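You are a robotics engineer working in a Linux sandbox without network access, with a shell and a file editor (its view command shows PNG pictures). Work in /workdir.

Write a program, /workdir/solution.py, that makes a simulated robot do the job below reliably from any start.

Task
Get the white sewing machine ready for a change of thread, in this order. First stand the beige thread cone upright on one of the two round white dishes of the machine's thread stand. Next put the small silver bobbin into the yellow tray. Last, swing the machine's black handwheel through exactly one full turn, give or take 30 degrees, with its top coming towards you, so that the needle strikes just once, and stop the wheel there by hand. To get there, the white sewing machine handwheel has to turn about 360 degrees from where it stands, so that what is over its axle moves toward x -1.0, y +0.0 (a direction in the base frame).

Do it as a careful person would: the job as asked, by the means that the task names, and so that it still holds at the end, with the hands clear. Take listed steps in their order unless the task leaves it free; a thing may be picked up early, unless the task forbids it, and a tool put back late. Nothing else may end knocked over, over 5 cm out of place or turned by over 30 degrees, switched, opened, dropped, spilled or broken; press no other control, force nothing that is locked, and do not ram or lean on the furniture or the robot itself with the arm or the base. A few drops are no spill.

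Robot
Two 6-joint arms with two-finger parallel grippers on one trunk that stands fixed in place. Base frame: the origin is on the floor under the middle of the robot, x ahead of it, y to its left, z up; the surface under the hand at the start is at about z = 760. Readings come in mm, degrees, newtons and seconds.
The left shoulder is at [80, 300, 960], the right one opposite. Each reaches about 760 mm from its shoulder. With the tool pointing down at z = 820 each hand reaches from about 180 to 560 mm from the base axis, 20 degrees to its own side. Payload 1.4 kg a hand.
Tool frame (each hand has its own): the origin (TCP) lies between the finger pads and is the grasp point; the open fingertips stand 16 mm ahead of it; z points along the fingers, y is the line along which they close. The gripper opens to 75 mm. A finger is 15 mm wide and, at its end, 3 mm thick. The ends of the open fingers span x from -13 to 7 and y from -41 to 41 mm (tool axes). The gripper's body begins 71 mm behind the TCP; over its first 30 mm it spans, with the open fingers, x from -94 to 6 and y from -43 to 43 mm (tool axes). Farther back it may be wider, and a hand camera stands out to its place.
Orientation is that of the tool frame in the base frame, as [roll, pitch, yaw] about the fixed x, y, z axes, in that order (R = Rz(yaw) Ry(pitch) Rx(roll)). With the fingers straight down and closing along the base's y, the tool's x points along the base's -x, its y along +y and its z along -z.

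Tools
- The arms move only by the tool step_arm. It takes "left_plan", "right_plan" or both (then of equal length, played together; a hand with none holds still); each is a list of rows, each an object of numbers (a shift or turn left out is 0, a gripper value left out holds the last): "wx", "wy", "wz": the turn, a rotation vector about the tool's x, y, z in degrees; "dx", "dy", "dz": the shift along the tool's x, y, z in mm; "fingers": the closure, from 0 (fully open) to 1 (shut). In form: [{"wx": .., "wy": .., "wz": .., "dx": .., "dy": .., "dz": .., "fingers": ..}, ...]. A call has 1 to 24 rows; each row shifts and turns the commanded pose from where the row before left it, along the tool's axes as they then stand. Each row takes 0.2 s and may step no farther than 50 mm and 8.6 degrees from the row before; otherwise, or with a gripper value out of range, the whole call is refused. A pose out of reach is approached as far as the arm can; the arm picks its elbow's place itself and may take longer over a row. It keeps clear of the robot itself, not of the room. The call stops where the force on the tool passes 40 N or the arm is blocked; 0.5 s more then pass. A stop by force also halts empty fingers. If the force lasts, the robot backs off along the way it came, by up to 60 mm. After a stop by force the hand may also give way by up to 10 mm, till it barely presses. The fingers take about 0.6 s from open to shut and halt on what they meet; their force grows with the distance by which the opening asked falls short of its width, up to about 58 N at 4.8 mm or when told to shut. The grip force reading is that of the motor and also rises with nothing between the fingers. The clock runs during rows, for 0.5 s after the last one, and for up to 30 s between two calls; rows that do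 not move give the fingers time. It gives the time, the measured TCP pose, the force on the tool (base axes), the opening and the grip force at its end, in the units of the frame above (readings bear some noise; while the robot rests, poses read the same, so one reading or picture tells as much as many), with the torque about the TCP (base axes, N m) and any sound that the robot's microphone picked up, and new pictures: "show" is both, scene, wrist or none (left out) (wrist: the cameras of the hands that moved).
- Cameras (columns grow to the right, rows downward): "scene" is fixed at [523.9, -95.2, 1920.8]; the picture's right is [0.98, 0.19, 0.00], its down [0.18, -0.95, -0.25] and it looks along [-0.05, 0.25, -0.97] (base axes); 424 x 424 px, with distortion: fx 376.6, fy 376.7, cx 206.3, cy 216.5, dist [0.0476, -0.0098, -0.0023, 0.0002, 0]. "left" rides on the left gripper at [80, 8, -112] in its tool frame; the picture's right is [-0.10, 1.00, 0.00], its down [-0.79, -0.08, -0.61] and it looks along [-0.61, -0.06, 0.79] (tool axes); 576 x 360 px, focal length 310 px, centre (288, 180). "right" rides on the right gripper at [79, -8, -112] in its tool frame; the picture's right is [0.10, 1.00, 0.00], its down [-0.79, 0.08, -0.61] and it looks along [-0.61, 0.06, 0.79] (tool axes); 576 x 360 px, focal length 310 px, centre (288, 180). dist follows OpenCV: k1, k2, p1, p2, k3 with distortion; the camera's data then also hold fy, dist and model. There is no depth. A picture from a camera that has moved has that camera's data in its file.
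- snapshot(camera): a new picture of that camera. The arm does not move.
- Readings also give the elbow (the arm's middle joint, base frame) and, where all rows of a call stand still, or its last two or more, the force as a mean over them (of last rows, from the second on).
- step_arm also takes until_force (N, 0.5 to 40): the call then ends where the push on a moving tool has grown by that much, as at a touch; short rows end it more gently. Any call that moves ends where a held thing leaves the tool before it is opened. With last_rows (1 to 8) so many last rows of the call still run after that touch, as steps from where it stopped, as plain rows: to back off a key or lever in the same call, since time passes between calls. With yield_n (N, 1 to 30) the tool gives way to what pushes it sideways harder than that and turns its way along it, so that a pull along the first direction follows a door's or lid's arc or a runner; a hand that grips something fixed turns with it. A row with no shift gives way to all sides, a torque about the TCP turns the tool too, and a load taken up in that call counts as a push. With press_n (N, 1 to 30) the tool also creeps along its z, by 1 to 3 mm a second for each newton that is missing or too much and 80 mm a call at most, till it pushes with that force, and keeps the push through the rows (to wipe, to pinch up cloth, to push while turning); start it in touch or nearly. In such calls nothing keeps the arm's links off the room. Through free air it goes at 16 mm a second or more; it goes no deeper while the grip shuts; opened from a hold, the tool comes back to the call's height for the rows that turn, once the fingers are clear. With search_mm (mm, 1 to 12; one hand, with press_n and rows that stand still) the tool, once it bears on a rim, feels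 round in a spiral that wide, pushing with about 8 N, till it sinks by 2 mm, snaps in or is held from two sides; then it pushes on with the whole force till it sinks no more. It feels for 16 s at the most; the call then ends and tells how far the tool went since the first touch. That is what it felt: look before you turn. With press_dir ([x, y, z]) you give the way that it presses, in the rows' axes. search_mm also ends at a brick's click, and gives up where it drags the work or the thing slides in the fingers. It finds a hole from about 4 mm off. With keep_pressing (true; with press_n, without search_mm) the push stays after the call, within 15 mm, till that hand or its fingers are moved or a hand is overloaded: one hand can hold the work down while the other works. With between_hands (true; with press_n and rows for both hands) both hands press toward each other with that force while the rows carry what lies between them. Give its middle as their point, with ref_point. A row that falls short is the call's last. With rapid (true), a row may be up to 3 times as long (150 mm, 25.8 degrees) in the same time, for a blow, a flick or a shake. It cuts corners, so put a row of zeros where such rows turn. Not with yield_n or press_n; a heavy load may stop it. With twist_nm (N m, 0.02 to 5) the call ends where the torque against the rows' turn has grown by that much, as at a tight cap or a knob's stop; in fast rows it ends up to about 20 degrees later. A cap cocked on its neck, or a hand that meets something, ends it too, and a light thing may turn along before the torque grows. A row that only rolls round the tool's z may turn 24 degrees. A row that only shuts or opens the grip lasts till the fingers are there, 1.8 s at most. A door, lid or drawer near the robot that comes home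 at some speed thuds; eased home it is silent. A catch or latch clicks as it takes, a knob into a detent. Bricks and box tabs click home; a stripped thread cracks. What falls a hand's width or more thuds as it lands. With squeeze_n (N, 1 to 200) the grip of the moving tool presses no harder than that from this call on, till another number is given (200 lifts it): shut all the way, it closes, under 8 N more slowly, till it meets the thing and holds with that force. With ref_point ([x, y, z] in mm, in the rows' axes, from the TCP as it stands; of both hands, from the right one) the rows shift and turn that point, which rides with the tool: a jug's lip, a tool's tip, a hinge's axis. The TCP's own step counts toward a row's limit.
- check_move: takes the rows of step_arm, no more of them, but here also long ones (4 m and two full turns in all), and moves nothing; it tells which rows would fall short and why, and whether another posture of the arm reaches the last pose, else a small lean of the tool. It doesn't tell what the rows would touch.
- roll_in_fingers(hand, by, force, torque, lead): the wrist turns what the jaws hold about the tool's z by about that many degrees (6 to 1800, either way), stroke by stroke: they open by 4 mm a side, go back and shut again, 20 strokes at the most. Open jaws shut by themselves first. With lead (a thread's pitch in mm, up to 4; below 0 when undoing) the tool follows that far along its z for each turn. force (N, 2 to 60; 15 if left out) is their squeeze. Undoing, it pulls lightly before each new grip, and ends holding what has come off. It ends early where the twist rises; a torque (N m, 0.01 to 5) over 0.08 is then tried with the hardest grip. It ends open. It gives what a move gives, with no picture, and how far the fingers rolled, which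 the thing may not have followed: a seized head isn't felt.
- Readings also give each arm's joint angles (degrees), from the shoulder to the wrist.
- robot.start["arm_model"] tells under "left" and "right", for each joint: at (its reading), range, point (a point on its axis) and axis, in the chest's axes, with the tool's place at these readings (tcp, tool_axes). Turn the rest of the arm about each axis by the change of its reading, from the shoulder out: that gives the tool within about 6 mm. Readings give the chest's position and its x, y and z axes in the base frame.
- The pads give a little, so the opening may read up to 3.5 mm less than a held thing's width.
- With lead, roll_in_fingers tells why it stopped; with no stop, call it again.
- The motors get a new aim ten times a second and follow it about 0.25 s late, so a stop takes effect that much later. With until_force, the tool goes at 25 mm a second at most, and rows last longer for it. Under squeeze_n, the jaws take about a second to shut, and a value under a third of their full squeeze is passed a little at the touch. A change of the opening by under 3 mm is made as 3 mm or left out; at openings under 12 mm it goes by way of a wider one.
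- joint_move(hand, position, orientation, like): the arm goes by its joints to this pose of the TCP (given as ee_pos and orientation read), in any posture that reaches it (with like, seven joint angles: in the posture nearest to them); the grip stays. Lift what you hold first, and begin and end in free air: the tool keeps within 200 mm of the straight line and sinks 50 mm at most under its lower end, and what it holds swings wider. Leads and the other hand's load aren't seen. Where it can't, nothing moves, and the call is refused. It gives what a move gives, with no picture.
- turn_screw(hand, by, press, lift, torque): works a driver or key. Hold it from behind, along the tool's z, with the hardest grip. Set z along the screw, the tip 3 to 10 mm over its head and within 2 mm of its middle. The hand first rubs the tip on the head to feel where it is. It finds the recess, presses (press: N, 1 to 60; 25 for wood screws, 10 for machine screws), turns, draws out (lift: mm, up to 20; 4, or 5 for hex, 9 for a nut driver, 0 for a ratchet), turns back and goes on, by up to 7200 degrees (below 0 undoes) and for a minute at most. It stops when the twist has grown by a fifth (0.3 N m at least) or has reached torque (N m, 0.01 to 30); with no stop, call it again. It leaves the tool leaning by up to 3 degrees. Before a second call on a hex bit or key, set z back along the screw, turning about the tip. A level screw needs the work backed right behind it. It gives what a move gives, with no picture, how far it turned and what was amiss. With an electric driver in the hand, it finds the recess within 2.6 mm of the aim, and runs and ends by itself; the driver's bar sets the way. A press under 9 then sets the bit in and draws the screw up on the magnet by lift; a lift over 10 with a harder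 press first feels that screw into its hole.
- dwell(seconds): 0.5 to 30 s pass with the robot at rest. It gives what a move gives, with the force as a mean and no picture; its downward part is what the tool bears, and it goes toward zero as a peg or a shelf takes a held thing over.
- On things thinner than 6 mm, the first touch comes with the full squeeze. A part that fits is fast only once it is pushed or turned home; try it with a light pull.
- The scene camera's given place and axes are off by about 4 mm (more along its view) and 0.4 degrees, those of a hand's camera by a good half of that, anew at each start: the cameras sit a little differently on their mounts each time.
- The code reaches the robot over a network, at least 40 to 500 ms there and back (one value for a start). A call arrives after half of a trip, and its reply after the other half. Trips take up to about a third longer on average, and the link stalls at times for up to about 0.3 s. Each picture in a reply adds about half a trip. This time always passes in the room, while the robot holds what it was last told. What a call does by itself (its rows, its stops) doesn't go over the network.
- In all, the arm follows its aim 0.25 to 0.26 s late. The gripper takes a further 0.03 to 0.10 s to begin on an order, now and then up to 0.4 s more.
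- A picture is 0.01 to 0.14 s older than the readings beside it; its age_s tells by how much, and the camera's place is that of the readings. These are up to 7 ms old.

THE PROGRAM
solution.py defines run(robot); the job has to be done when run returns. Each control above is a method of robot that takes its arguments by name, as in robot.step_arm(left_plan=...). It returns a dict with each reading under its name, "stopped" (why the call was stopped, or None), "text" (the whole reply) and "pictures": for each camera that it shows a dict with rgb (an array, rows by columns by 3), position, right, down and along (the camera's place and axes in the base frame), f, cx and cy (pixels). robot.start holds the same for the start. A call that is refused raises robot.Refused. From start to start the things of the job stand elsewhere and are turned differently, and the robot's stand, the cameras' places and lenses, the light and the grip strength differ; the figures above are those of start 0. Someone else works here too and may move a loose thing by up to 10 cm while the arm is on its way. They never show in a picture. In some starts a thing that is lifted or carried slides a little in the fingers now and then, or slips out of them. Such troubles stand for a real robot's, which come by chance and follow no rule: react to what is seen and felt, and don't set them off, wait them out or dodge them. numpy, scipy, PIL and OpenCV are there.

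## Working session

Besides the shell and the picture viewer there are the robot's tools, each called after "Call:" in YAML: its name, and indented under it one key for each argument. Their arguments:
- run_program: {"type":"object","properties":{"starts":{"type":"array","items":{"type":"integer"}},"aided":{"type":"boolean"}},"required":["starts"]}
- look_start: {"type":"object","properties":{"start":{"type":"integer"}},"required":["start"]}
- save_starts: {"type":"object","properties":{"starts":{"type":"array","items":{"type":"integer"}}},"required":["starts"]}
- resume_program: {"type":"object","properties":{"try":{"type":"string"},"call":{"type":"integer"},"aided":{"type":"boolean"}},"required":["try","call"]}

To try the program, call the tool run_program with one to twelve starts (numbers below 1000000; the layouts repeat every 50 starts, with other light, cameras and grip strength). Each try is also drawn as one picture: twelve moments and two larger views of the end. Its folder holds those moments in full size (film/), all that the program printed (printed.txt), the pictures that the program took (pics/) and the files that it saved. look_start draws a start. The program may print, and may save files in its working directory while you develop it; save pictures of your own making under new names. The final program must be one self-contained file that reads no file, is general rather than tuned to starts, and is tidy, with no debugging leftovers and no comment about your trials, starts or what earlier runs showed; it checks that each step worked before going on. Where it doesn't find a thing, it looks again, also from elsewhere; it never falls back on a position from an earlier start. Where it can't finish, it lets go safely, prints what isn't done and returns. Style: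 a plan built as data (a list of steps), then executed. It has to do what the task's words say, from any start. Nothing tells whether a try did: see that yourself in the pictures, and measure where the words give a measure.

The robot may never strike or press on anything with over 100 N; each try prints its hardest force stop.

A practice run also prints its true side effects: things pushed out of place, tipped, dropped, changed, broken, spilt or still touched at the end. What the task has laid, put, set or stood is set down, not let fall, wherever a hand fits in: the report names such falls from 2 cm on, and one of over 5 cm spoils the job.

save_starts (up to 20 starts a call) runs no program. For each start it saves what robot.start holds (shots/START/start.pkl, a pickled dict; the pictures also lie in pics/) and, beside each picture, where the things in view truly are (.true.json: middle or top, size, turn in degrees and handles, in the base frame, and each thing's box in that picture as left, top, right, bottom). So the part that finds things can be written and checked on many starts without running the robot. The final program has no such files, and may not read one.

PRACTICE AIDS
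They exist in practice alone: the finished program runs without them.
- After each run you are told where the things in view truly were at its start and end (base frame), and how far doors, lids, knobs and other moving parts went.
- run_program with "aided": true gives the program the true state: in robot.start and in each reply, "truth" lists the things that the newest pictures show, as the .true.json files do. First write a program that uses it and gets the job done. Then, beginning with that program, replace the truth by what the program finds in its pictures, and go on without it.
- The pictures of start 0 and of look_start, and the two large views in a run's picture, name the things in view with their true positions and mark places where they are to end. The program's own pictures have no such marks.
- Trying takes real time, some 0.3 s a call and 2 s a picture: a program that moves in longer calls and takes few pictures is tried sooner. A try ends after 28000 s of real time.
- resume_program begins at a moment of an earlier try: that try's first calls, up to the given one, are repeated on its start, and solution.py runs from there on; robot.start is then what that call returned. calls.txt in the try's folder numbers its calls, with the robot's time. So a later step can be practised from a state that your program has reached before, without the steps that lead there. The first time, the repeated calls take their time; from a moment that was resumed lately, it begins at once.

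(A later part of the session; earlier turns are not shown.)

Call:
run_program:
  starts: [1300,200,203,241,1042,4,375,366,374,367,351,357]
  aided: true

```text
start 1300: the program ran to its end; ended at 86 s after 44 calls; force stops 0; side effects: none; picture: runs/061_start1300/film.png
truly, at the start (base frame, mm): thread cone middle [620.0, 99.0, 853.0], turned -20.0 degrees; white sewing machine thread stand top [765.0, 180.0, 966.0], turned -90.0 degrees; bobbin middle [325.0, 120.0, 785.0], turned 125.0 degrees; finished tray top [356.0, 254.0, 783.0], turned 63.0 degrees; white sewing machine handwheel middle [535.0, 351.0, 1005.0], turned to -0.0 degrees (shut 0.0, open 360.0); parts tray middle [356.0, 254.0, 789.0], turned 63.0 degrees; notepad middle [420.0, -340.0, 764.0], turned 100.0 degrees; white sewing machine stitch dial middle [465.0, 435.0, 930.0], turned to 90.0 degrees (shut 0.0, open 180.0); white sewing machine reverse lever middle [457.0, 448.0, 855.0], turned to 0.0 degrees (shut 0.0, open 30.0); oil can middle [500.0, -200.0, 853.0], turned 130.0 degrees; white sewing machine table power switch middle [275.0, 270.0, 685.0], turned to 0.0 degrees (shut 0.0, open 90.0); thread cone middle [380.0, -70.0, 845.0], turned 177.0 degrees; seam tape roll middle [550.0, -80.0, 766.0], turned 90.0 degrees; thread cone middle [680.0, -220.0, 833.0], turned -179.0 degrees; tape measure middle [700.0, -390.0, 793.0], turned 120.0 degrees; thread cone middle [700.0, -100.0, 833.0], turned 27.0 degrees
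truly, at the end (base frame, mm): thread cone middle [760.0, 262.0, 1039.0], turned 1.0 degrees; white sewing machine thread stand top [765.0, 180.0, 966.0], turned -90.0 degrees; bobbin middle [325.0, 120.0, 785.0], turned 125.0 degrees; finished tray top [356.0, 254.0, 783.0], turned 63.0 degrees; white sewing machine handwheel middle [535.0, 351.0, 1005.0], turned to -0.0 degrees (shut 0.0, open 360.0); notepad middle [420.0, -340.0, 764.0], turned 100.0 degrees; white sewing machine stitch dial middle [465.0, 435.0, 930.0], turned to 90.0 degrees (shut 0.0, open 180.0); oil can middle [500.0, -200.0, 853.0], turned 130.0 degrees; thread cone middle [380.0, -70.0, 845.0], turned 177.0 degrees; white sewing machine reverse lever middle [457.0, 448.0, 855.0], turned to 0.0 degrees (shut 0.0, open 30.0); parts tray middle [356.0, 254.0, 789.0], turned 63.0 degrees; white sewing machine table power switch middle [275.0, 270.0, 685.0], turned to 0.0 degrees (shut 0.0, open 90.0)
truly, parts that move: white sewing machine handwheel turns from 0 (shut) to 360 (open) degrees: -0 at the start, -0 to -0 on the way, -0 at the end; white sewing machine stitch dial turns from 0 (shut) to 180 (open) degrees: 90 at the start, 90 to 90 on the way, 90 at the end; white sewing machine reverse lever turns from 0 (shut) to 30 (open) degrees: 0 at the start, 0 to 0 on the way, 0 at the end; white sewing machine table power switch turns from 0 (shut) to 90 (open) degrees: 0 at the start, 0 to 0 on the way, 0 at the end
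Done.

start 200: the program ran to its end; ended at 88 s after 46 calls; force stops 0; side effects: none; picture: runs/061_start200/film.png
truly, at the start (base frame, mm): thread cone middle [620.0, 99.0, 853.0], turned -20.0 degrees; white sewing machine thread stand top [765.0, 180.0, 966.0], turned -90.0 degrees; bobbin middle [325.0, 120.0, 785.0], turned 125.0 degrees; finished tray top [356.0, 254.0, 783.0], turned 63.0 degrees; white sewing machine handwheel middle [535.0, 351.0, 1005.0], turned to -0.0 degrees (shut 0.0, open 360.0); parts tray middle [356.0, 254.0, 789.0], turned 63.0 degrees; notepad middle [420.0, -340.0, 764.0], turned 100.0 degrees; white sewing machine stitch dial middle [465.0, 435.0, 930.0], turned to 90.0 degrees (shut 0.0, open 180.0); white sewing machine reverse lever middle [457.0, 448.0, 855.0], turned to 0.0 degrees (shut 0.0, open 30.0); oil can middle [500.0, -200.0, 853.0], turned 130.0 degrees; thread cone middle [380.0, -70.0, 845.0], turned 177.0 degrees; seam tape roll middle [550.0, -80.0, 766.0], turned 90.0 degrees; thread cone middle [680.0, -220.0, 833.0], turned -179.0 degrees; thread cone middle [700.0, -100.0, 833.0], turned 27.0 degrees; cardboard core middle [560.0, -580.0, 660.0], turned 90.0 degrees; cardboard core middle [500.0, -620.0, 630.0], turned 90.0 degrees
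truly, at the end (base frame, mm): thread cone middle [758.0, 263.0, 1039.0], turned 1.0 degrees; white sewing machine thread stand top [765.0, 180.0, 966.0], turned -90.0 degrees; bobbin middle [325.0, 120.0, 785.0], turned 125.0 degrees; finished tray top [356.0, 254.0, 783.0], turned 63.0 degrees; white sewing machine handwheel middle [535.0, 351.0, 1005.0], turned to -0.0 degrees (shut 0.0, open 360.0); white sewing machine stitch dial middle [465.0, 435.0, 930.0], turned to 90.0 degrees (shut 0.0, open 180.0); white sewing machine reverse lever middle [457.0, 448.0, 855.0], turned to 0.0 degrees (shut 0.0, open 30.0); notepad middle [420.0, -340.0, 764.0], turned 100.0 degrees; parts tray middle [356.0, 254.0, 789.0], turned 63.0 degrees; oil can middle [500.0, -200.0, 853.0], turned 130.0 degrees; thread cone middle [380.0, -70.0, 845.0], turned 177.0 degrees
truly, parts that move: white sewing machine handwheel turns from 0 (shut) to 360 (open) degrees: -0 at the start, -0 to -0 on the way, -0 at the end; white sewing machine stitch dial turns from 0 (shut) to 180 (open) degrees: 90 at the start, 90 to 90 on the way, 90 at the end; white sewing machine reverse lever turns from 0 (shut) to 30 (open) degrees: 0 at the start, 0 to 0 on the way, 0 at the end
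Done.

start 203: the program ran to its end; ended at 89 s after 44 calls; force stops 0; side effects: none; picture: runs/061_start203/film.png
truly, at the start (base frame, mm): thread cone middle [559.0, 17.0, 853.0], turned 39.0 degrees; white sewing machine thread stand top [765.0, 80.0, 966.0], turned -90.0 degrees; bobbin middle [373.0, 164.0, 785.0], turned -171.0 degrees; finished tray top [325.0, 267.0, 783.0], turned 90.0 degrees; white sewing machine handwheel middle [535.0, 251.0, 1005.0], turned to -0.0 degrees (shut 0.0, open 360.0); parts tray middle [325.0, 267.0, 789.0], turned 90.0 degrees; oil can middle [500.0, -300.0, 853.0], turned 130.0 degrees; thread cone middle [380.0, -170.0, 845.0], turned 177.0 degrees; white sewing machine reverse lever middle [457.0, 348.0, 855.0], turned to 0.0 degrees (shut 0.0, open 30.0); white sewing machine stitch dial middle [465.0, 335.0, 930.0], turned to 90.0 degrees (shut 0.0, open 180.0); notepad middle [420.0, -440.0, 764.0], turned 100.0 degrees; seam tape roll middle [550.0, -180.0, 766.0], turned 90.0 degrees; white sewing machine table power switch middle [275.0, 170.0, 685.0], turned to 0.0 degrees (shut 0.0, open 90.0); thread cone middle [680.0, -320.0, 833.0], turned -179.0 degrees; thread cone middle [700.0, -200.0, 833.0], turned 27.0 degrees; white sewing machine bobbin cover middle [535.0, 553.0, 799.0], slid to 0.0 (shut 0.0, open 70.0)
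truly, at the end (base frame, mm): thread cone middle [746.0, 161.0, 1039.0], turned 70.0 degrees; white sewing machine thread stand top [765.0, 80.0, 966.0], turned -90.0 degrees; bobbin middle [373.0, 164.0, 785.0], turned -171.0 degrees; finished tray top [325.0, 267.0, 783.0], turned 90.0 degrees; white sewing machine handwheel middle [535.0, 251.0, 1005.0], turned to -0.0 degrees (shut 0.0, open 360.0); white sewing machine stitch dial middle [465.0, 335.0, 930.0], turned to 90.0 degrees (shut 0.0, open 180.0); thread cone middle [380.0, -170.0, 845.0], turned 177.0 degrees; white sewing machine reverse lever middle [457.0, 348.0, 855.0], turned to 0.0 degrees (shut 0.0, open 30.0); parts tray middle [325.0, 267.0, 789.0], turned 90.0 degrees; oil can middle [500.0, -300.0, 853.0], turned 130.0 degrees; notepad middle [420.0, -440.0, 764.0], turned 100.0 degrees; white sewing machine foot lifter middle [496.0, 715.0, 912.0], turned to -0.0 degrees (shut 0.0, open 60.0); seam tape roll middle [550.0, -180.0, 766.0], turned 90.0 degrees
truly, parts that move: white sewing machine handwheel turns from 0 (shut) to 360 (open) degrees: -0 at the start, -0 to -0 on the way, -0 at the end; white sewing machine reverse lever turns from 0 (shut) to 30 (open) degrees: 0 at the start, 0 to 0 on the way, 0 at the end; white sewing machine stitch dial turns from 0 (shut) to 180 (open) degrees: 90 at the start, 90 to 90 on the way, 90 at the end; white sewing machine table power switch turns from 0 (shut) to 90 (open) degrees: 0 at the start, 0 to 0 on the way, 0 at the end; white sewing machine bobbin cover slides from 0 (shut) to 70 (open) mm: 0 at the start, 0 to 0 on the way, 0 at the end; white sewing machine foot lifter turns from 0 (shut) to 60 (open) degrees: -0 at the start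, -0 to -0 on the way, -0 at the end
Done.

start 241: the program ran to its end; ended at 88 s after 44 calls; force stops 0; side effects: none; picture: runs/061_start241/film.png
truly, at the start (base frame, mm): thread cone middle [552.0, 174.0, 853.0], turned -117.0 degrees; white sewing machine thread stand top [765.0, 80.0, 966.0], turned -90.0 degrees; bobbin middle [326.0, 7.0, 785.0], turned 143.0 degrees; finished tray top [377.0, 186.0, 783.0], turned 12.0 degrees; white sewing machine handwheel middle [535.0, 251.0, 1005.0], turned to -0.0 degrees (shut 0.0, open 360.0); oil can middle [500.0, -300.0, 853.0], turned 130.0 degrees; thread cone middle [380.0, -170.0, 845.0], turned 177.0 degrees; white sewing machine reverse lever middle [457.0, 348.0, 855.0], turned to 0.0 degrees (shut 0.0, open 30.0); white sewing machine stitch dial middle [465.0, 335.0, 930.0], turned to 90.0 degrees (shut 0.0, open 180.0); parts tray middle [377.0, 186.0, 789.0], turned 12.0 degrees; notepad middle [420.0, -440.0, 764.0], turned 100.0 degrees; seam tape roll middle [550.0, -180.0, 766.0], turned 90.0 degrees; white sewing machine table power switch middle [275.0, 170.0, 685.0], turned to 0.0 degrees (shut 0.0, open 90.0); thread cone middle [680.0, -320.0, 833.0], turned -179.0 degrees; thread cone middle [700.0, -200.0, 833.0], turned 27.0 degrees; white sewing machine bobbin cover middle [535.0, 553.0, 799.0], slid to 0.0 (shut 0.0, open 70.0)
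truly, at the end (base frame, mm): thread cone middle [755.0, 167.0, 1039.0], turned -157.0 degrees; white sewing machine thread stand top [765.0, 80.0, 966.0], turned -90.0 degrees; bobbin middle [326.0, 7.0, 785.0], turned 143.0 degrees; finished tray top [377.0, 186.0, 783.0], turned 12.0 degrees; white sewing machine handwheel middle [535.0, 251.0, 1005.0], turned to -0.0 degrees (shut 0.0, open 360.0); thread cone middle [380.0, -170.0, 845.0], turned 177.0 degrees; oil can middle [500.0, -300.0, 853.0], turned 130.0 degrees; notepad middle [420.0, -440.0, 764.0], turned 100.0 degrees; white sewing machine stitch dial middle [465.0, 335.0, 930.0], turned to 90.0 degrees (shut 0.0, open 180.0); white sewing machine reverse lever middle [457.0, 348.0, 855.0], turned to 0.0 degrees (shut 0.0, open 30.0); seam tape roll middle [550.0, -180.0, 766.0], turned 90.0 degrees; white sewing machine foot lifter middle [496.0, 715.0, 912.0], turned to -0.0 degrees (shut 0.0, open 60.0); parts tray middle [377.0, 186.0, 789.0], turned 12.0 degrees; white sewing machine bobbin cover middle [535.0, 553.0, 799.0], slid to 0.0 (shut 0.0, open 70.0)
truly, parts that move: white sewing machine handwheel turns from 0 (shut) to 360 (open) degrees: -0 at the start, -0 to -0 on the way, -0 at the end; white sewing machine reverse lever turns from 0 (shut) to 30 (open) degrees: 0 at the start, 0 to 0 on the way, 0 at the end; white sewing machine stitch dial turns from 0 (shut) to 180 (open) degrees: 90 at the start, 90 to 90 on the way, 90 at the end; white sewing machine table power switch turns from 0 (shut) to 90 (open) degrees: 0 at the start, 0 to 0 on the way, 0 at the end; white sewing machine bobbin cover slides from 0 (shut) to 70 (open) mm: 0 at the start, 0 to 0 on the way, 0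 at the end; white sewing machine foot lifter turns from 0 (shut) to 60 (open) degrees: -0 at the start, -0 to -0 on the way, -0 at the end; white sewing machine presser foot slides from 0 (shut) to 18 (open) mm: -0 at the start, -0 to -0 on the way, -0 at the end
Done.

start 1042: the program ran to its end; ended at 78 s after 40 calls; force stops 0; side effects: none; picture: runs/061_start1042/film.png
truly, at the start (base frame, mm): thread cone middle [568.0, 187.0, 853.0], turned 109.0 degrees; white sewing machine thread stand top [765.0, 80.0, 966.0], turned -90.0 degrees; bobbin middle [380.0, 166.0, 785.0], turned -50.0 degrees; finished tray top [327.0, 414.0, 783.0], turned 79.0 degrees; white sewing machine handwheel middle [535.0, 251.0, 1005.0], turned to -0.0 degrees (shut 0.0, open 360.0); oil can middle [500.0, -300.0, 853.0], turned 130.0 degrees; thread cone middle [380.0, -170.0, 845.0], turned 177.0 degrees; parts tray middle [327.0, 414.0, 789.0], turned 79.0 degrees; white sewing machine reverse lever middle [457.0, 348.0, 855.0], turned to 0.0 degrees (shut 0.0, open 30.0); white sewing machine stitch dial middle [465.0, 335.0, 930.0], turned to 90.0 degrees (shut 0.0, open 180.0); notepad middle [420.0, -440.0, 764.0], turned 100.0 degrees; seam tape roll middle [550.0, -180.0, 766.0], turned 90.0 degrees; white sewing machine table power switch middle [275.0, 170.0, 685.0], turned to 0.0 degrees (shut 0.0, open 90.0); thread cone middle [680.0, -320.0, 833.0], turned -179.0 degrees; thread cone middle [700.0, -200.0, 833.0], turned 27.0 degrees; white sewing machine bobbin cover middle [535.0, 553.0, 799.0], slid to 0.0 (shut 0.0, open 70.0)
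truly, at the end (base frame, mm): thread cone middle [758.0, 170.0, 1039.0], turned 59.0 degrees; white sewing machine thread stand top [765.0, 80.0, 966.0], turned -90.0 degrees; bobbin middle [380.0, 166.0, 785.0], turned -50.0 degrees; finished tray top [327.0, 414.0, 783.0], turned 79.0 degrees; white sewing machine handwheel middle [535.0, 251.0, 1005.0], turned to -0.0 degrees (shut 0.0, open 360.0); parts tray middle [327.0, 414.0, 789.0], turned 79.0 degrees; white sewing machine stitch dial middle [465.0, 335.0, 930.0], turned to 90.0 degrees (shut 0.0, open 180.0); thread cone middle [380.0, -170.0, 845.0], turned 177.0 degrees; white sewing machine reverse lever middle [457.0, 348.0, 855.0], turned to 0.0 degrees (shut 0.0, open 30.0); oil can middle [500.0, -300.0, 853.0], turned 130.0 degrees; notepad middle [420.0, -440.0, 764.0], turned 100.0 degrees; seam tape roll middle [550.0, -180.0, 766.0], turned 90.0 degrees
truly, parts that move: white sewing machine handwheel turns from 0 (shut) to 360 (open) degrees: -0 at the start, -0 to -0 on the way, -0 at the end; white sewing machine reverse lever turns from 0 (shut) to 30 (open) degrees: 0 at the start, 0 to 0 on the way, 0 at the end; white sewing machine stitch dial turns from 0 (shut) to 180 (open) degrees: 90 at the start, 90 to 90 on the way, 90 at the end; white sewing machine table power switch turns from 0 (shut) to 90 (open) degrees: 0 at the start, 0 to 0 on the way, 0 at the end; white sewing machine bobbin cover slides from 0 (shut) to 70 (open) mm: 0 at the start, 0 to 0 on the way, 0 at the end
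Done.

start 4: the program ran to its end; ended at 82 s after 44 calls; force stops 0; side effects: none; picture: runs/061_start4/film.png
truly, at the start (base frame, mm): thread cone middle [587.0, -164.0, 853.0], turned 12.0 degrees; white sewing machine thread stand top [765.0, -120.0, 966.0], turned -90.0 degrees; bobbin middle [414.0, -47.0, 785.0], turned -147.0 degrees; finished tray top [329.0, 151.0, 783.0], turned -78.0 degrees; white sewing machine handwheel middle [535.0, 51.0, 1005.0], turned to -0.0 degrees (shut 0.0, open 360.0); thread cone middle [380.0, -370.0, 845.0], turned 177.0 degrees; seam tape roll middle [550.0, -380.0, 766.0], turned 90.0 degrees; parts tray middle [329.0, 151.0, 789.0], turned -78.0 degrees; oil can middle [500.0, -500.0, 853.0], turned 130.0 degrees; white sewing machine reverse lever middle [457.0, 148.0, 855.0], turned to 0.0 degrees (shut 0.0, open 30.0); thread cone middle [700.0, -400.0, 833.0], turned 27.0 degrees; white sewing machine stitch dial middle [465.0, 135.0, 930.0], turned to 90.0 degrees (shut 0.0, open 180.0); white sewing machine bobbin cover middle [535.0, 353.0, 799.0], slid to 0.0 (shut 0.0, open 70.0); cross screwdriver middle [720.0, -315.0, 772.0], turned -180.0 degrees; white sewing machine foot lifter middle [496.0, 515.0, 912.0], turned to -0.0 degrees (shut 0.0, open 60.0); thread cone middle [680.0, -520.0, 833.0], turned -179.0 degrees
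truly, at the end (base frame, mm): thread cone middle [749.0, -211.0, 1039.0], turned 12.0 degrees; white sewing machine thread stand top [765.0, -120.0, 966.0], turned -90.0 degrees; bobbin middle [414.0, -47.0, 785.0], turned -147.0 degrees; finished tray top [329.0, 151.0, 783.0], turned -78.0 degrees; white sewing machine handwheel middle [535.0, 51.0, 1005.0], turned to -0.0 degrees (shut 0.0, open 360.0); thread cone middle [380.0, -370.0, 845.0], turned 177.0 degrees; oil can middle [500.0, -500.0, 853.0], turned 130.0 degrees; white sewing machine foot lifter middle [496.0, 515.0, 912.0], turned to -0.0 degrees (shut 0.0, open 60.0); seam tape roll middle [550.0, -380.0, 766.0], turned 90.0 degrees; notepad middle [420.0, -640.0, 764.0], turned 100.0 degrees
truly, parts that move: white sewing machine handwheel turns from 0 (shut) to 360 (open) degrees: -0 at the start, -0 to -0 on the way, -0 at the end; white sewing machine reverse lever turns from 0 (shut) to 30 (open) degrees: 0 at the start, 0 to 0 on the way, 0 at the end; white sewing machine stitch dial turns from 0 (shut) to 180 (open) degrees: 90 at the start, 90 to 90 on the way, 90 at the end; white sewing machine bobbin cover slides from 0 (shut) to 70 (open) mm: 0 at the start, 0 to 0 on the way, 0 at the end; white sewing machine foot lifter turns from 0 (shut) to 60 (open) degrees: -0 at the start, -0 to -0 on the way, -0 at the end; white sewing machine table power switch turns from 0 (shut) to 90 (open) degrees: 0 at the start, 0 to 0 on the way, 0 at the end
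Done.

start 375: the program ran to its end; ended at 76 s after 45 calls; force stops 0; side effects: none; picture: runs/061_start375/film.png
truly, at the start (base frame, mm): thread cone middle [644.0, 57.0, 853.0], turned -119.0 degrees; white sewing machine thread stand top [765.0, 80.0, 966.0], turned -90.0 degrees; bobbin middle [423.0, 80.0, 785.0], turned -4.0 degrees; finished tray top [328.0, 281.0, 783.0], turned 72.0 degrees; white sewing machine handwheel middle [535.0, 251.0, 1005.0], turned to -0.0 degrees (shut 0.0, open 360.0); parts tray middle [328.0, 281.0, 789.0], turned 72.0 degrees; oil can middle [500.0, -300.0, 853.0], turned 130.0 degrees; thread cone middle [380.0, -170.0, 845.0], turned 177.0 degrees; white sewing machine reverse lever middle [457.0, 348.0, 855.0], turned to 0.0 degrees (shut 0.0, open 30.0); white sewing machine stitch dial middle [465.0, 335.0, 930.0], turned to 90.0 degrees (shut 0.0, open 180.0); notepad middle [420.0, -440.0, 764.0], turned 100.0 degrees; seam tape roll middle [550.0, -180.0, 766.0], turned 90.0 degrees; white sewing machine table power switch middle [275.0, 170.0, 685.0], turned to 0.0 degrees (shut 0.0, open 90.0); thread cone middle [680.0, -320.0, 833.0], turned -179.0 degrees; thread cone middle [700.0, -200.0, 833.0], turned 27.0 degrees; white sewing machine bobbin cover middle [535.0, 553.0, 799.0], slid to 0.0 (shut 0.0, open 70.0)
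truly, at the end (base frame, mm): thread cone middle [748.0, 164.0, 1039.0], turned -105.0 degrees; white sewing machine thread stand top [765.0, 80.0, 966.0], turned -90.0 degrees; bobbin middle [423.0, 80.0, 785.0], turned -4.0 degrees; finished tray top [328.0, 281.0, 783.0], turned 72.0 degrees; white sewing machine handwheel middle [535.0, 251.0, 1005.0], turned to -0.0 degrees (shut 0.0, open 360.0); white sewing machine stitch dial middle [465.0, 335.0, 930.0], turned to 90.0 degrees (shut 0.0, open 180.0); thread cone middle [380.0, -170.0, 845.0], turned 177.0 degrees; white sewing machine reverse lever middle [457.0, 348.0, 855.0], turned to 0.0 degrees (shut 0.0, open 30.0); parts tray middle [328.0, 281.0, 789.0], turned 72.0 degrees; oil can middle [500.0, -300.0, 853.0], turned 130.0 degrees; notepad middle [420.0, -440.0, 764.0], turned 100.0 degrees; white sewing machine foot lifter middle [496.0, 715.0, 912.0], turned to -0.0 degrees (shut 0.0, open 60.0); seam tape roll middle [550.0, -180.0, 766.0], turned 90.0 degrees
truly, parts that move: white sewing machine handwheel turns from 0 (shut) to 360 (open) degrees: -0 at the start, -0 to -0 on the way, -0 at the end; white sewing machine reverse lever turns from 0 (shut) to 30 (open) degrees: 0 at the start, 0 to 0 on the way, 0 at the end; white sewing machine stitch dial turns from 0 (shut) to 180 (open) degrees: 90 at the start, 90 to 90 on the way, 90 at the end; white sewing machine table power switch turns from 0 (shut) to 90 (open) degrees: 0 at the start, 0 to 0 on the way, 0 at the end; white sewing machine bobbin cover slides from 0 (shut) to 70 (open) mm: 0 at the start, 0 to 0 on the way, 0 at the end; white sewing machine foot lifter turns from 0 (shut) to 60 (open) degrees: -0 at the start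, -0 to -0 on the way, -0 at the end
Done.

start 366: the program ran to its end; ended at 67 s after 40 calls; force stops 0; side effects: none; picture: runs/061_start366/film.png
truly, at the start (base frame, mm): thread cone middle [542.0, 197.0, 853.0], turned -10.0 degrees; white sewing machine thread stand top [765.0, 180.0, 966.0], turned -90.0 degrees; bobbin middle [290.0, 135.0, 785.0], turned 68.0 degrees; finished tray top [330.0, 467.0, 783.0], turned 109.0 degrees; white sewing machine handwheel middle [535.0, 351.0, 1005.0], turned to -0.0 degrees (shut 0.0, open 360.0); notepad middle [420.0, -340.0, 764.0], turned 100.0 degrees; white sewing machine stitch dial middle [465.0, 435.0, 930.0], turned to 90.0 degrees (shut 0.0, open 180.0); white sewing machine reverse lever middle [457.0, 448.0, 855.0], turned to 0.0 degrees (shut 0.0, open 30.0); oil can middle [500.0, -200.0, 853.0], turned 130.0 degrees; parts tray middle [330.0, 467.0, 789.0], turned 109.0 degrees; thread cone middle [380.0, -70.0, 845.0], turned 177.0 degrees; seam tape roll middle [550.0, -80.0, 766.0], turned 90.0 degrees; thread cone middle [680.0, -220.0, 833.0], turned -179.0 degrees; tape measure middle [700.0, -390.0, 793.0], turned 120.0 degrees; thread cone middle [700.0, -100.0, 833.0], turned 27.0 degrees; cardboard core middle [560.0, -580.0, 660.0], turned 90.0 degrees
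truly, at the end (base frame, mm): thread cone middle [755.0, 260.0, 1039.0], turned -21.0 degrees; white sewing machine thread stand top [765.0, 180.0, 966.0], turned -90.0 degrees; bobbin middle [290.0, 135.0, 785.0], turned 68.0 degrees; finished tray top [330.0, 467.0, 783.0], turned 109.0 degrees; white sewing machine handwheel middle [535.0, 351.0, 1005.0], turned to -0.0 degrees (shut 0.0, open 360.0); white sewing machine stitch dial middle [465.0, 435.0, 930.0], turned to 90.0 degrees (shut 0.0, open 180.0); white sewing machine reverse lever middle [457.0, 448.0, 855.0], turned to 0.0 degrees (shut 0.0, open 30.0); parts tray middle [330.0, 467.0, 789.0], turned 109.0 degrees; notepad middle [420.0, -340.0, 764.0], turned 100.0 degrees; oil can middle [500.0, -200.0, 853.0], turned 130.0 degrees; thread cone middle [380.0, -70.0, 845.0], turned 177.0 degrees
truly, parts that move: white sewing machine handwheel turns from 0 (shut) to 360 (open) degrees: -0 at the start, -0 to -0 on the way, -0 at the end; white sewing machine stitch dial turns from 0 (shut) to 180 (open) degrees: 90 at the start, 90 to 90 on the way, 90 at the end; white sewing machine reverse lever turns from 0 (shut) to 30 (open) degrees: 0 at the start, 0 to 0 on the way, 0 at the end
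Done.

start 374: the program ran to its end; ended at 73 s after 44 calls; force stops 0; side effects: none; picture: runs/061_start374/film.png
truly, at the start (base frame, mm): thread cone middle [593.0, 286.0, 853.0], turned -20.0 degrees; white sewing machine thread stand top [765.0, 180.0, 966.0], turned -90.0 degrees; bobbin middle [367.0, 158.0, 785.0], turned 22.0 degrees; finished tray top [349.0, 364.0, 783.0], turned -76.0 degrees; white sewing machine handwheel middle [535.0, 351.0, 1005.0], turned to -0.0 degrees (shut 0.0, open 360.0); parts tray middle [349.0, 364.0, 789.0], turned -76.0 degrees; notepad middle [420.0, -340.0, 764.0], turned 100.0 degrees; white sewing machine stitch dial middle [465.0, 435.0, 930.0], turned to 90.0 degrees (shut 0.0, open 180.0); white sewing machine reverse lever middle [457.0, 448.0, 855.0], turned to 0.0 degrees (shut 0.0, open 30.0); oil can middle [500.0, -200.0, 853.0], turned 130.0 degrees; thread cone middle [380.0, -70.0, 845.0], turned 177.0 degrees; seam tape roll middle [550.0, -80.0, 766.0], turned 90.0 degrees; thread cone middle [680.0, -220.0, 833.0], turned -179.0 degrees; thread cone middle [700.0, -100.0, 833.0], turned 27.0 degrees; cardboard core middle [560.0, -580.0, 660.0], turned 90.0 degrees; needle box middle [820.0, -290.0, 855.0], turned 104.0 degrees
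truly, at the end (base frame, mm): thread cone middle [755.0, 262.0, 1039.0], turned -70.0 degrees; white sewing machine thread stand top [765.0, 180.0, 966.0], turned -90.0 degrees; bobbin middle [367.0, 158.0, 785.0], turned 22.0 degrees; finished tray top [349.0, 364.0, 783.0], turned -76.0 degrees; white sewing machine handwheel middle [535.0, 351.0, 1005.0], turned to -0.0 degrees (shut 0.0, open 360.0); white sewing machine stitch dial middle [465.0, 435.0, 930.0], turned to 90.0 degrees (shut 0.0, open 180.0); parts tray middle [349.0, 364.0, 789.0], turned -76.0 degrees; white sewing machine reverse lever middle [457.0, 448.0, 855.0], turned to 0.0 degrees (shut 0.0, open 30.0); notepad middle [420.0, -340.0, 764.0], turned 100.0 degrees; oil can middle [500.0, -200.0, 853.0], turned 130.0 degrees; thread cone middle [380.0, -70.0, 845.0], turned 177.0 degrees
truly, parts that move: white sewing machine handwheel turns from 0 (shut) to 360 (open) degrees: -0 at the start, -0 to -0 on the way, -0 at the end; white sewing machine stitch dial turns from 0 (shut) to 180 (open) degrees: 90 at the start, 90 to 90 on the way, 90 at the end; white sewing machine reverse lever turns from 0 (shut) to 30 (open) degrees: 0 at the start, 0 to 0 on the way, 0 at the end
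Done.

start 367: the program ran to its end; ended at 80 s after 44 calls; force stops 0; side effects: none; picture: runs/061_start367/film.png
truly, at the start (base frame, mm): thread cone middle [618.0, 9.0, 853.0], turned 139.0 degrees; white sewing machine thread stand top [765.0, -120.0, 966.0], turned -90.0 degrees; bobbin middle [357.0, -157.0, 785.0], turned 175.0 degrees; finished tray top [353.0, 72.0, 783.0], turned 88.0 degrees; white sewing machine handwheel middle [535.0, 51.0, 1005.0], turned to -0.0 degrees (shut 0.0, open 360.0); thread cone middle [380.0, -370.0, 845.0], turned 177.0 degrees; seam tape roll middle [550.0, -380.0, 766.0], turned 90.0 degrees; oil can middle [500.0, -500.0, 853.0], turned 130.0 degrees; white sewing machine reverse lever middle [457.0, 148.0, 855.0], turned to 0.0 degrees (shut 0.0, open 30.0); thread cone middle [700.0, -400.0, 833.0], turned 27.0 degrees; white sewing machine stitch dial middle [465.0, 135.0, 930.0], turned to 90.0 degrees (shut 0.0, open 180.0); white sewing machine bobbin cover middle [535.0, 353.0, 799.0], slid to 0.0 (shut 0.0, open 70.0); parts tray middle [353.0, 72.0, 789.0], turned 88.0 degrees; cross screwdriver middle [720.0, -315.0, 772.0], turned -180.0 degrees; thread cone middle [680.0, -520.0, 833.0], turned -179.0 degrees; notepad middle [420.0, -640.0, 764.0], turned 100.0 degrees
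truly, at the end (base frame, mm): thread cone middle [752.0, -204.0, 1039.0], turned 89.0 degrees; white sewing machine thread stand top [765.0, -120.0, 966.0], turned -90.0 degrees; bobbin middle [357.0, -157.0, 785.0], turned 175.0 degrees; finished tray top [353.0, 72.0, 783.0], turned 88.0 degrees; white sewing machine handwheel middle [535.0, 51.0, 1005.0], turned to -0.0 degrees (shut 0.0, open 360.0); thread cone middle [380.0, -370.0, 845.0], turned 177.0 degrees; oil can middle [500.0, -500.0, 853.0], turned 130.0 degrees; white sewing machine stitch dial middle [465.0, 135.0, 930.0], turned to 90.0 degrees (shut 0.0, open 180.0); white sewing machine bobbin cover middle [535.0, 353.0, 799.0], slid to 0.0 (shut 0.0, open 70.0); seam tape roll middle [550.0, -380.0, 766.0], turned 90.0 degrees; white sewing machine reverse lever middle [457.0, 148.0, 855.0], turned to 0.0 degrees (shut 0.0, open 30.0); notepad middle [420.0, -640.0, 764.0], turned 100.0 degrees; parts tray middle [353.0, 72.0, 789.0], turned 88.0 degrees
truly, parts that move: white sewing machine handwheel turns from 0 (shut) to 360 (open) degrees: -0 at the start, -0 to -0 on the way, -0 at the end; white sewing machine reverse lever turns from 0 (shut) to 30 (open) degrees: 0 at the start, 0 to 0 on the way, 0 at the end; white sewing machine stitch dial turns from 0 (shut) to 180 (open) degrees: 90 at the start, 90 to 90 on the way, 90 at the end; white sewing machine bobbin cover slides from 0 (shut) to 70 (open) mm: 0 at the start, 0 to 0 on the way, 0 at the end; white sewing machine table power switch turns from 0 (shut) to 90 (open) degrees: 0 at the start, 0 to 0 on the way, 0 at the end
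Done.

start 351: the program ran to its end; ended at 84 s after 39 calls; force stops 0; side effects: none; picture: runs/061_start351/film.png
truly, at the start (base frame, mm): thread cone middle [484.0, -125.0, 853.0], turned 68.0 degrees; white sewing machine thread stand top [715.0, -70.0, 966.0], turned -90.0 degrees; bobbin middle [336.0, 5.0, 785.0], turned 83.0 degrees; finished tray top [277.0, 237.0, 783.0], turned -113.0 degrees; white sewing machine handwheel middle [485.0, 101.0, 1005.0], turned to -0.0 degrees (shut 0.0, open 360.0); thread cone middle [330.0, -320.0, 845.0], turned 177.0 degrees; oil can middle [450.0, -450.0, 853.0], turned 130.0 degrees; seam tape roll middle [500.0, -330.0, 766.0], turned 90.0 degrees; parts tray middle [277.0, 237.0, 789.0], turned -113.0 degrees; white sewing machine bobbin cover middle [485.0, 403.0, 799.0], slid to 0.0 (shut 0.0, open 70.0); white sewing machine reverse lever middle [407.0, 198.0, 855.0], turned to 0.0 degrees (shut 0.0, open 30.0); white sewing machine stitch dial middle [415.0, 185.0, 930.0], turned to 90.0 degrees (shut 0.0, open 180.0); white sewing machine foot lifter middle [446.0, 565.0, 912.0], turned to -0.0 degrees (shut 0.0, open 60.0); thread cone middle [650.0, -350.0, 833.0], turned 27.0 degrees; thread cone middle [630.0, -470.0, 833.0], turned -179.0 degrees; cross screwdriver middle [670.0, -265.0, 772.0], turned -180.0 degrees
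truly, at the end (base frame, mm): thread cone middle [722.0, -159.0, 1039.0], turned 95.0 degrees; white sewing machine thread stand top [715.0, -70.0, 966.0], turned -90.0 degrees; bobbin middle [336.0, 5.0, 785.0], turned 83.0 degrees; finished tray top [277.0, 237.0, 783.0], turned -113.0 degrees; white sewing machine handwheel middle [485.0, 101.0, 1005.0], turned to -0.0 degrees (shut 0.0, open 360.0); thread cone middle [330.0, -320.0, 845.0], turned 177.0 degrees; oil can middle [450.0, -450.0, 853.0], turned 130.0 degrees; white sewing machine foot lifter middle [446.0, 565.0, 912.0], turned to -0.0 degrees (shut 0.0, open 60.0); seam tape roll middle [500.0, -330.0, 766.0], turned 90.0 degrees; parts tray middle [277.0, 237.0, 789.0], turned -113.0 degrees; notepad middle [370.0, -590.0, 764.0], turned 100.0 degrees; white sewing machine presser foot middle [493.0, 510.0, 831.0], slid to -0.0 (shut 0.0, open 18.0); white sewing machine stitch dial middle [415.0, 185.0, 930.0], turned to 90.0 degrees (shut 0.0, open 180.0); white sewing machine bobbin cover middle [485.0, 403.0, 799.0], slid to 0.0 (shut 0.0, open 70.0); white sewing machine reverse lever middle [407.0, 198.0, 855.0], turned to 0.0 degrees (shut 0.0, open 30.0); thread cone middle [650.0, -350.0, 833.0], turned 27.0 degrees
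truly, parts that move: white sewing machine handwheel turns from 0 (shut) to 360 (open) degrees: -0 at the start, -0 to -0 on the way, -0 at the end; white sewing machine bobbin cover slides from 0 (shut) to 70 (open) mm: 0 at the start, 0 to 0 on the way, 0 at the end; white sewing machine reverse lever turns from 0 (shut) to 30 (open) degrees: 0 at the start, 0 to 0 on the way, 0 at the end; white sewing machine stitch dial turns from 0 (shut) to 180 (open) degrees: 90 at the start, 90 to 90 on the way, 90 at the end; white sewing machine foot lifter turns from 0 (shut) to 60 (open) degrees: -0 at the start, -0 to -0 on the way, -0 at the end; white sewing machine presser foot slides from 0 (shut) to 18 (open) mm: -0 at the start, -0 to -0 on the way, -0 at the end; white sewing machine table power switch turns from 0 (shut) to 90 (open) degrees: 0 at the start, 0 to 0 on the way, 0 at the end
Done.

start 357: the program ran to its end; ended at 69 s after 40 calls; force stops 0; side effects: none; picture: runs/061_start357/film.png
truly, at the start (base frame, mm): thread cone middle [559.0, -127.0, 853.0], turned 92.0 degrees; white sewing machine thread stand top [715.0, -70.0, 966.0], turned -90.0 degrees; bobbin middle [321.0, -71.0, 785.0], turned -71.0 degrees; finished tray top [277.0, 146.0, 783.0], turned -89.0 degrees; white sewing machine handwheel middle [485.0, 101.0, 1005.0], turned to -0.0 degrees (shut 0.0, open 360.0); thread cone middle [330.0, -320.0, 845.0], turned 177.0 degrees; oil can middle [450.0, -450.0, 853.0], turned 130.0 degrees; seam tape roll middle [500.0, -330.0, 766.0], turned 90.0 degrees; white sewing machine bobbin cover middle [485.0, 403.0, 799.0], slid to 0.0 (shut 0.0, open 70.0); white sewing machine reverse lever middle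 [407.0, 198.0, 855.0], turned to 0.0 degrees (shut 0.0, open 30.0); white sewing machine stitch dial middle [415.0, 185.0, 930.0], turned to 90.0 degrees (shut 0.0, open 180.0); white sewing machine foot lifter middle [446.0, 565.0, 912.0], turned to -0.0 degrees (shut 0.0, open 60.0); parts tray middle [277.0, 146.0, 789.0], turned -89.0 degrees; thread cone middle [650.0, -350.0, 833.0], turned 27.0 degrees; thread cone middle [630.0, -470.0, 833.0], turned -179.0 degrees; cross screwdriver middle [670.0, -265.0, 772.0], turned -180.0 degrees
truly, at the end (base frame, mm): thread cone middle [711.0, -150.0, 1039.0], turned 107.0 degrees; white sewing machine thread stand top [715.0, -70.0, 966.0], turned -90.0 degrees; bobbin middle [321.0, -71.0, 785.0], turned -71.0 degrees; finished tray top [277.0, 146.0, 783.0], turned -89.0 degrees; white sewing machine handwheel middle [485.0, 101.0, 1005.0], turned to -0.0 degrees (shut 0.0, open 360.0); thread cone middle [330.0, -320.0, 845.0], turned 177.0 degrees; white sewing machine foot lifter middle [446.0, 565.0, 912.0], turned to -0.0 degrees (shut 0.0, open 60.0); oil can middle [450.0, -450.0, 853.0], turned 130.0 degrees; white sewing machine stitch dial middle [415.0, 185.0, 930.0], turned to 90.0 degrees (shut 0.0, open 180.0); white sewing machine reverse lever middle [407.0, 198.0, 855.0], turned to 0.0 degrees (shut 0.0, open 30.0); white sewing machine bobbin cover middle [485.0, 403.0, 799.0], slid to 0.0 (shut 0.0, open 70.0); seam tape roll middle [500.0, -330.0, 766.0], turned 90.0 degrees; parts tray middle [277.0, 146.0, 789.0], turned -89.0 degrees; notepad middle [370.0, -590.0, 764.0], turned 100.0 degrees; thread cone middle [650.0, -350.0, 833.0], turned 27.0 degrees; thread cone middle [630.0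, -470.0, 833.0], turned -179.0 degrees
truly, parts that move: white sewing machine handwheel turns from 0 (shut) to 360 (open) degrees: -0 at the start, -0 to -0 on the way, -0 at the end; white sewing machine bobbin cover slides from 0 (shut) to 70 (open) mm: 0 at the start, 0 to 0 on the way, 0 at the end; white sewing machine reverse lever turns from 0 (shut) to 30 (open) degrees: 0 at the start, 0 to 0 on the way, 0 at the end; white sewing machine stitch dial turns from 0 (shut) to 180 (open) degrees: 90 at the start, 90 to 90 on the way, 90 at the end; white sewing machine foot lifter turns from 0 (shut) to 60 (open) degrees: -0 at the start, -0 to -0 on the way, -0 at the end; white sewing machine table power switch turns from 0 (shut) to 90 (open) degrees: 0 at the start, 0 to 0 on the way, 0 at the end
Done.
```

```bash
cd /workdir; ls; ls dev; cd dev && python t_tilt.py 61; cd ..; diff -r src dev/src_v7
```

```text
__pycache__
dev
pics
runs
shots
solution.py
src
start0
S.py
__pycache__
a.png
b.png
build.py
cache.pkl
data.py
fallback_027.py
final_038.py
final_043.py
final_044.py
final_045.py
final_057.py
harness.py
kin.py
lib0.py
logs.py
m0.png
m12.png
m24.png
m36.png
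m48.png
mont.py
rows255.pkl
src_v1
src_v2
src_v3
src_v4
src_v5
src_v6
src_v7
t_1108.py
t_1108b.py
t_1158.py
t_1158b.py
t_blk.py
t_blk2.py
t_bob.py
t_bob2.py
t_bv.py
t_cache.py
t_cn.py
t_cone.py
t_cone2.py
t_crank.py
t_dbg.py
t_dist.py
t_dn.py
t_fing.py
t_fric.py
t_j.py
t_lie.py
t_lie2.py
t_m2.py
t_machine.py
t_mv.py
t_op.py
t_pic.py
t_pin.py
t_plan.py
t_r2.py
t_raw.py
t_reach.py
t_scene.py
t_sl.py
t_str.py
t_sum.py
t_tab.py
t_things.py
t_tilt.py
t_tip.py
t_tips.py
t_tr2.py
t_tr3.py
t_tr4.py
t_tr5.py
t_tray.py
t_wheel0.py
t_wr.py
t_wr2.py
t_wv.py
tab.py
wire.py
x1.py
x_cone.py
x_fault.py
x_lay.py
x_look.py
x_slid.py
x_slid2.py
x_swing.py
x_wheel.py
061_start1042 l grip dip 16.6 lean  0.8 tip  5.5 | plan dip 10.6 hover 10.2 (true 8, seen  4.2) down  7.4  change  9.2 TRUE  4 gtrue 0 | end ahead  -11 z 1039
061_start1300 l grip dip 19.9 lean  4.2 tip -4.8 | plan dip 13.5 hover 13.3 (true 7, seen -1.4) down 11.8  change  8.1 TRUE  4 gtrue 0 | end ahead    3 z 1039
061_start200  l grip dip 20.2 lean  4.1 tip  2.2 | plan dip 14.2 hover 14.4 (true 6, seen  5.0) down 11.1  change  9.1 TRUE  3 gtrue 0 | end ahead   -3 z 1039
061_start203  l grip dip 20.8 lean  4.8 tip  2.3 | plan dip 14.8 hover 14.4 (true 7, seen  0.1) down 12.5  change  8.3 TRUE  4 gtrue 1 | end ahead  -13 z 1039
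061_start241  l grip dip 17.4 lean  1.4 tip  5.5 | plan dip 11.4 hover 10.9 (true 8, seen  1.1) down  8.1  change  9.3 TRUE  5 gtrue 1 | end ahead  -14 z 1039
061_start351  r grip dip 21.6 lean  1.6 tip  1.4 | plan dip 19.6 hover 19.1 (true 3, seen  3.1) down 16.4  change  5.2 TRUE  1 gtrue 0 | end ahead   10 z 1039
061_start357  r grip dip 19.4 lean -0.5 tip -1.1 | plan dip 19.4 hover 18.7 (true 2, seen -1.2) down 15.8  change  3.6 TRUE  1 gtrue 1 | end ahead    2 z 1039
061_start366  l grip dip 15.3 lean -0.5 tip  1.7 | plan dip 13.3 hover 13.1 (true 1, seen  0.8) down 10.1  change  5.2 TRUE  0 gtrue 0 | end ahead    2 z 1039
061_start367  r grip dip 13.8 lean -2.4 tip  2.1 | plan dip 11.8 hover 12.3 (true 2, seen  0.7) down  9.6  change  4.2 TRUE  3 gtrue 0 | end ahead   -6 z 1039
061_start374  l grip dip 17.1 lean  1.2 tip  2.3 | plan dip 15.0 hover 14.6 (true 3, seen  1.4) down 12.5  change  4.5 TRUE  1 gtrue 0 | end ahead  -13 z 1039
061_start375  l grip dip 17.4 lean  1.5 tip  3.0 | plan dip 13.5 hover 13.3 (true 5, seen  2.4) down 10.9  change  6.6 TRUE  1 gtrue 0 | end ahead   -9 z 1039
061_start4    r grip dip 19.3 lean  3.2 tip  3.5 | plan dip 15.3 hover 14.7 (true 4, seen  3.5) down 12.5  change  6.7 TRUE  2 gtrue 1 | end ahead   -8 z 1039
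diff -r src/h_cone.py dev/src_v7/h_cone.py
7c7
< PLACE_STAGES = ((16.0, 40.0), (0.0, 5.0), (75.0, 15.0))  # (back, up) from the grip
---
> PLACE_STAGES = ((6.0, 40.0), (0.0, 5.0), (75.0, 15.0))  # (back, up) from the grip
29,30c29
<     At the end of the arm's reach the cone may be tipped back a little. It then rocks forward when let go,
<     so it is set down short of the middle.
---
>     At the end of the arm's reach the cone may be a little short of the middle and tipped back.
32c31
<     dish, azimuth, tip, short = combinations((0, 1), AZIMUTHS, (0.0, 2.0, 4.0, 6.0, 8.0, 10.0), (4.0, 9.0, 14.0))
---
>     dish, azimuth, tip, short = combinations((0, 1), AZIMUTHS, (0.0, 3.0, 6.0, 9.0, 12.0), (0.0, 5.0, 10.0))
38c37
<     scores = np.minimum(ease, 0.7) - 0.02 * tip - 0.003 * tip ** 2 - 0.008 * (short - 4.0) - 0.001 * sideways
---
>     scores = np.minimum(ease, 0.7) - 0.025 * tip - 0.01 * short - 0.001 * sideways
116d114
<     cone = cone if seen is None else seen
119c117
<         job.lean = inverse(facing) @ shift(70 * UP - apply(cone, [70 * UP])[0]) @ cone @ facing
---
>         job.lean = inverse(facing) @ shift(-cone[:3, 3]) @ cone @ facing
121c119
<     job.take_up("cone", inverse(arm.pose) @ cone)
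---
>     job.take_up("cone", inverse(arm.pose) @ (cone if seen is None else seen))
146,149c144
<             hold = inverse(arm.pose) @ seen
<             if hold[:3, 2] @ before[:3, 2] > np.cos(np.radians(5.0)):  # the camera cannot tell so small a tilt
<                 hold = shift(apply(hold - before, [inverse(before)[:3, 3]])[0]) @ before
<             job.take_up("cone", hold)
---
>             job.take_up("cone", inverse(arm.pose) @ seen)
```

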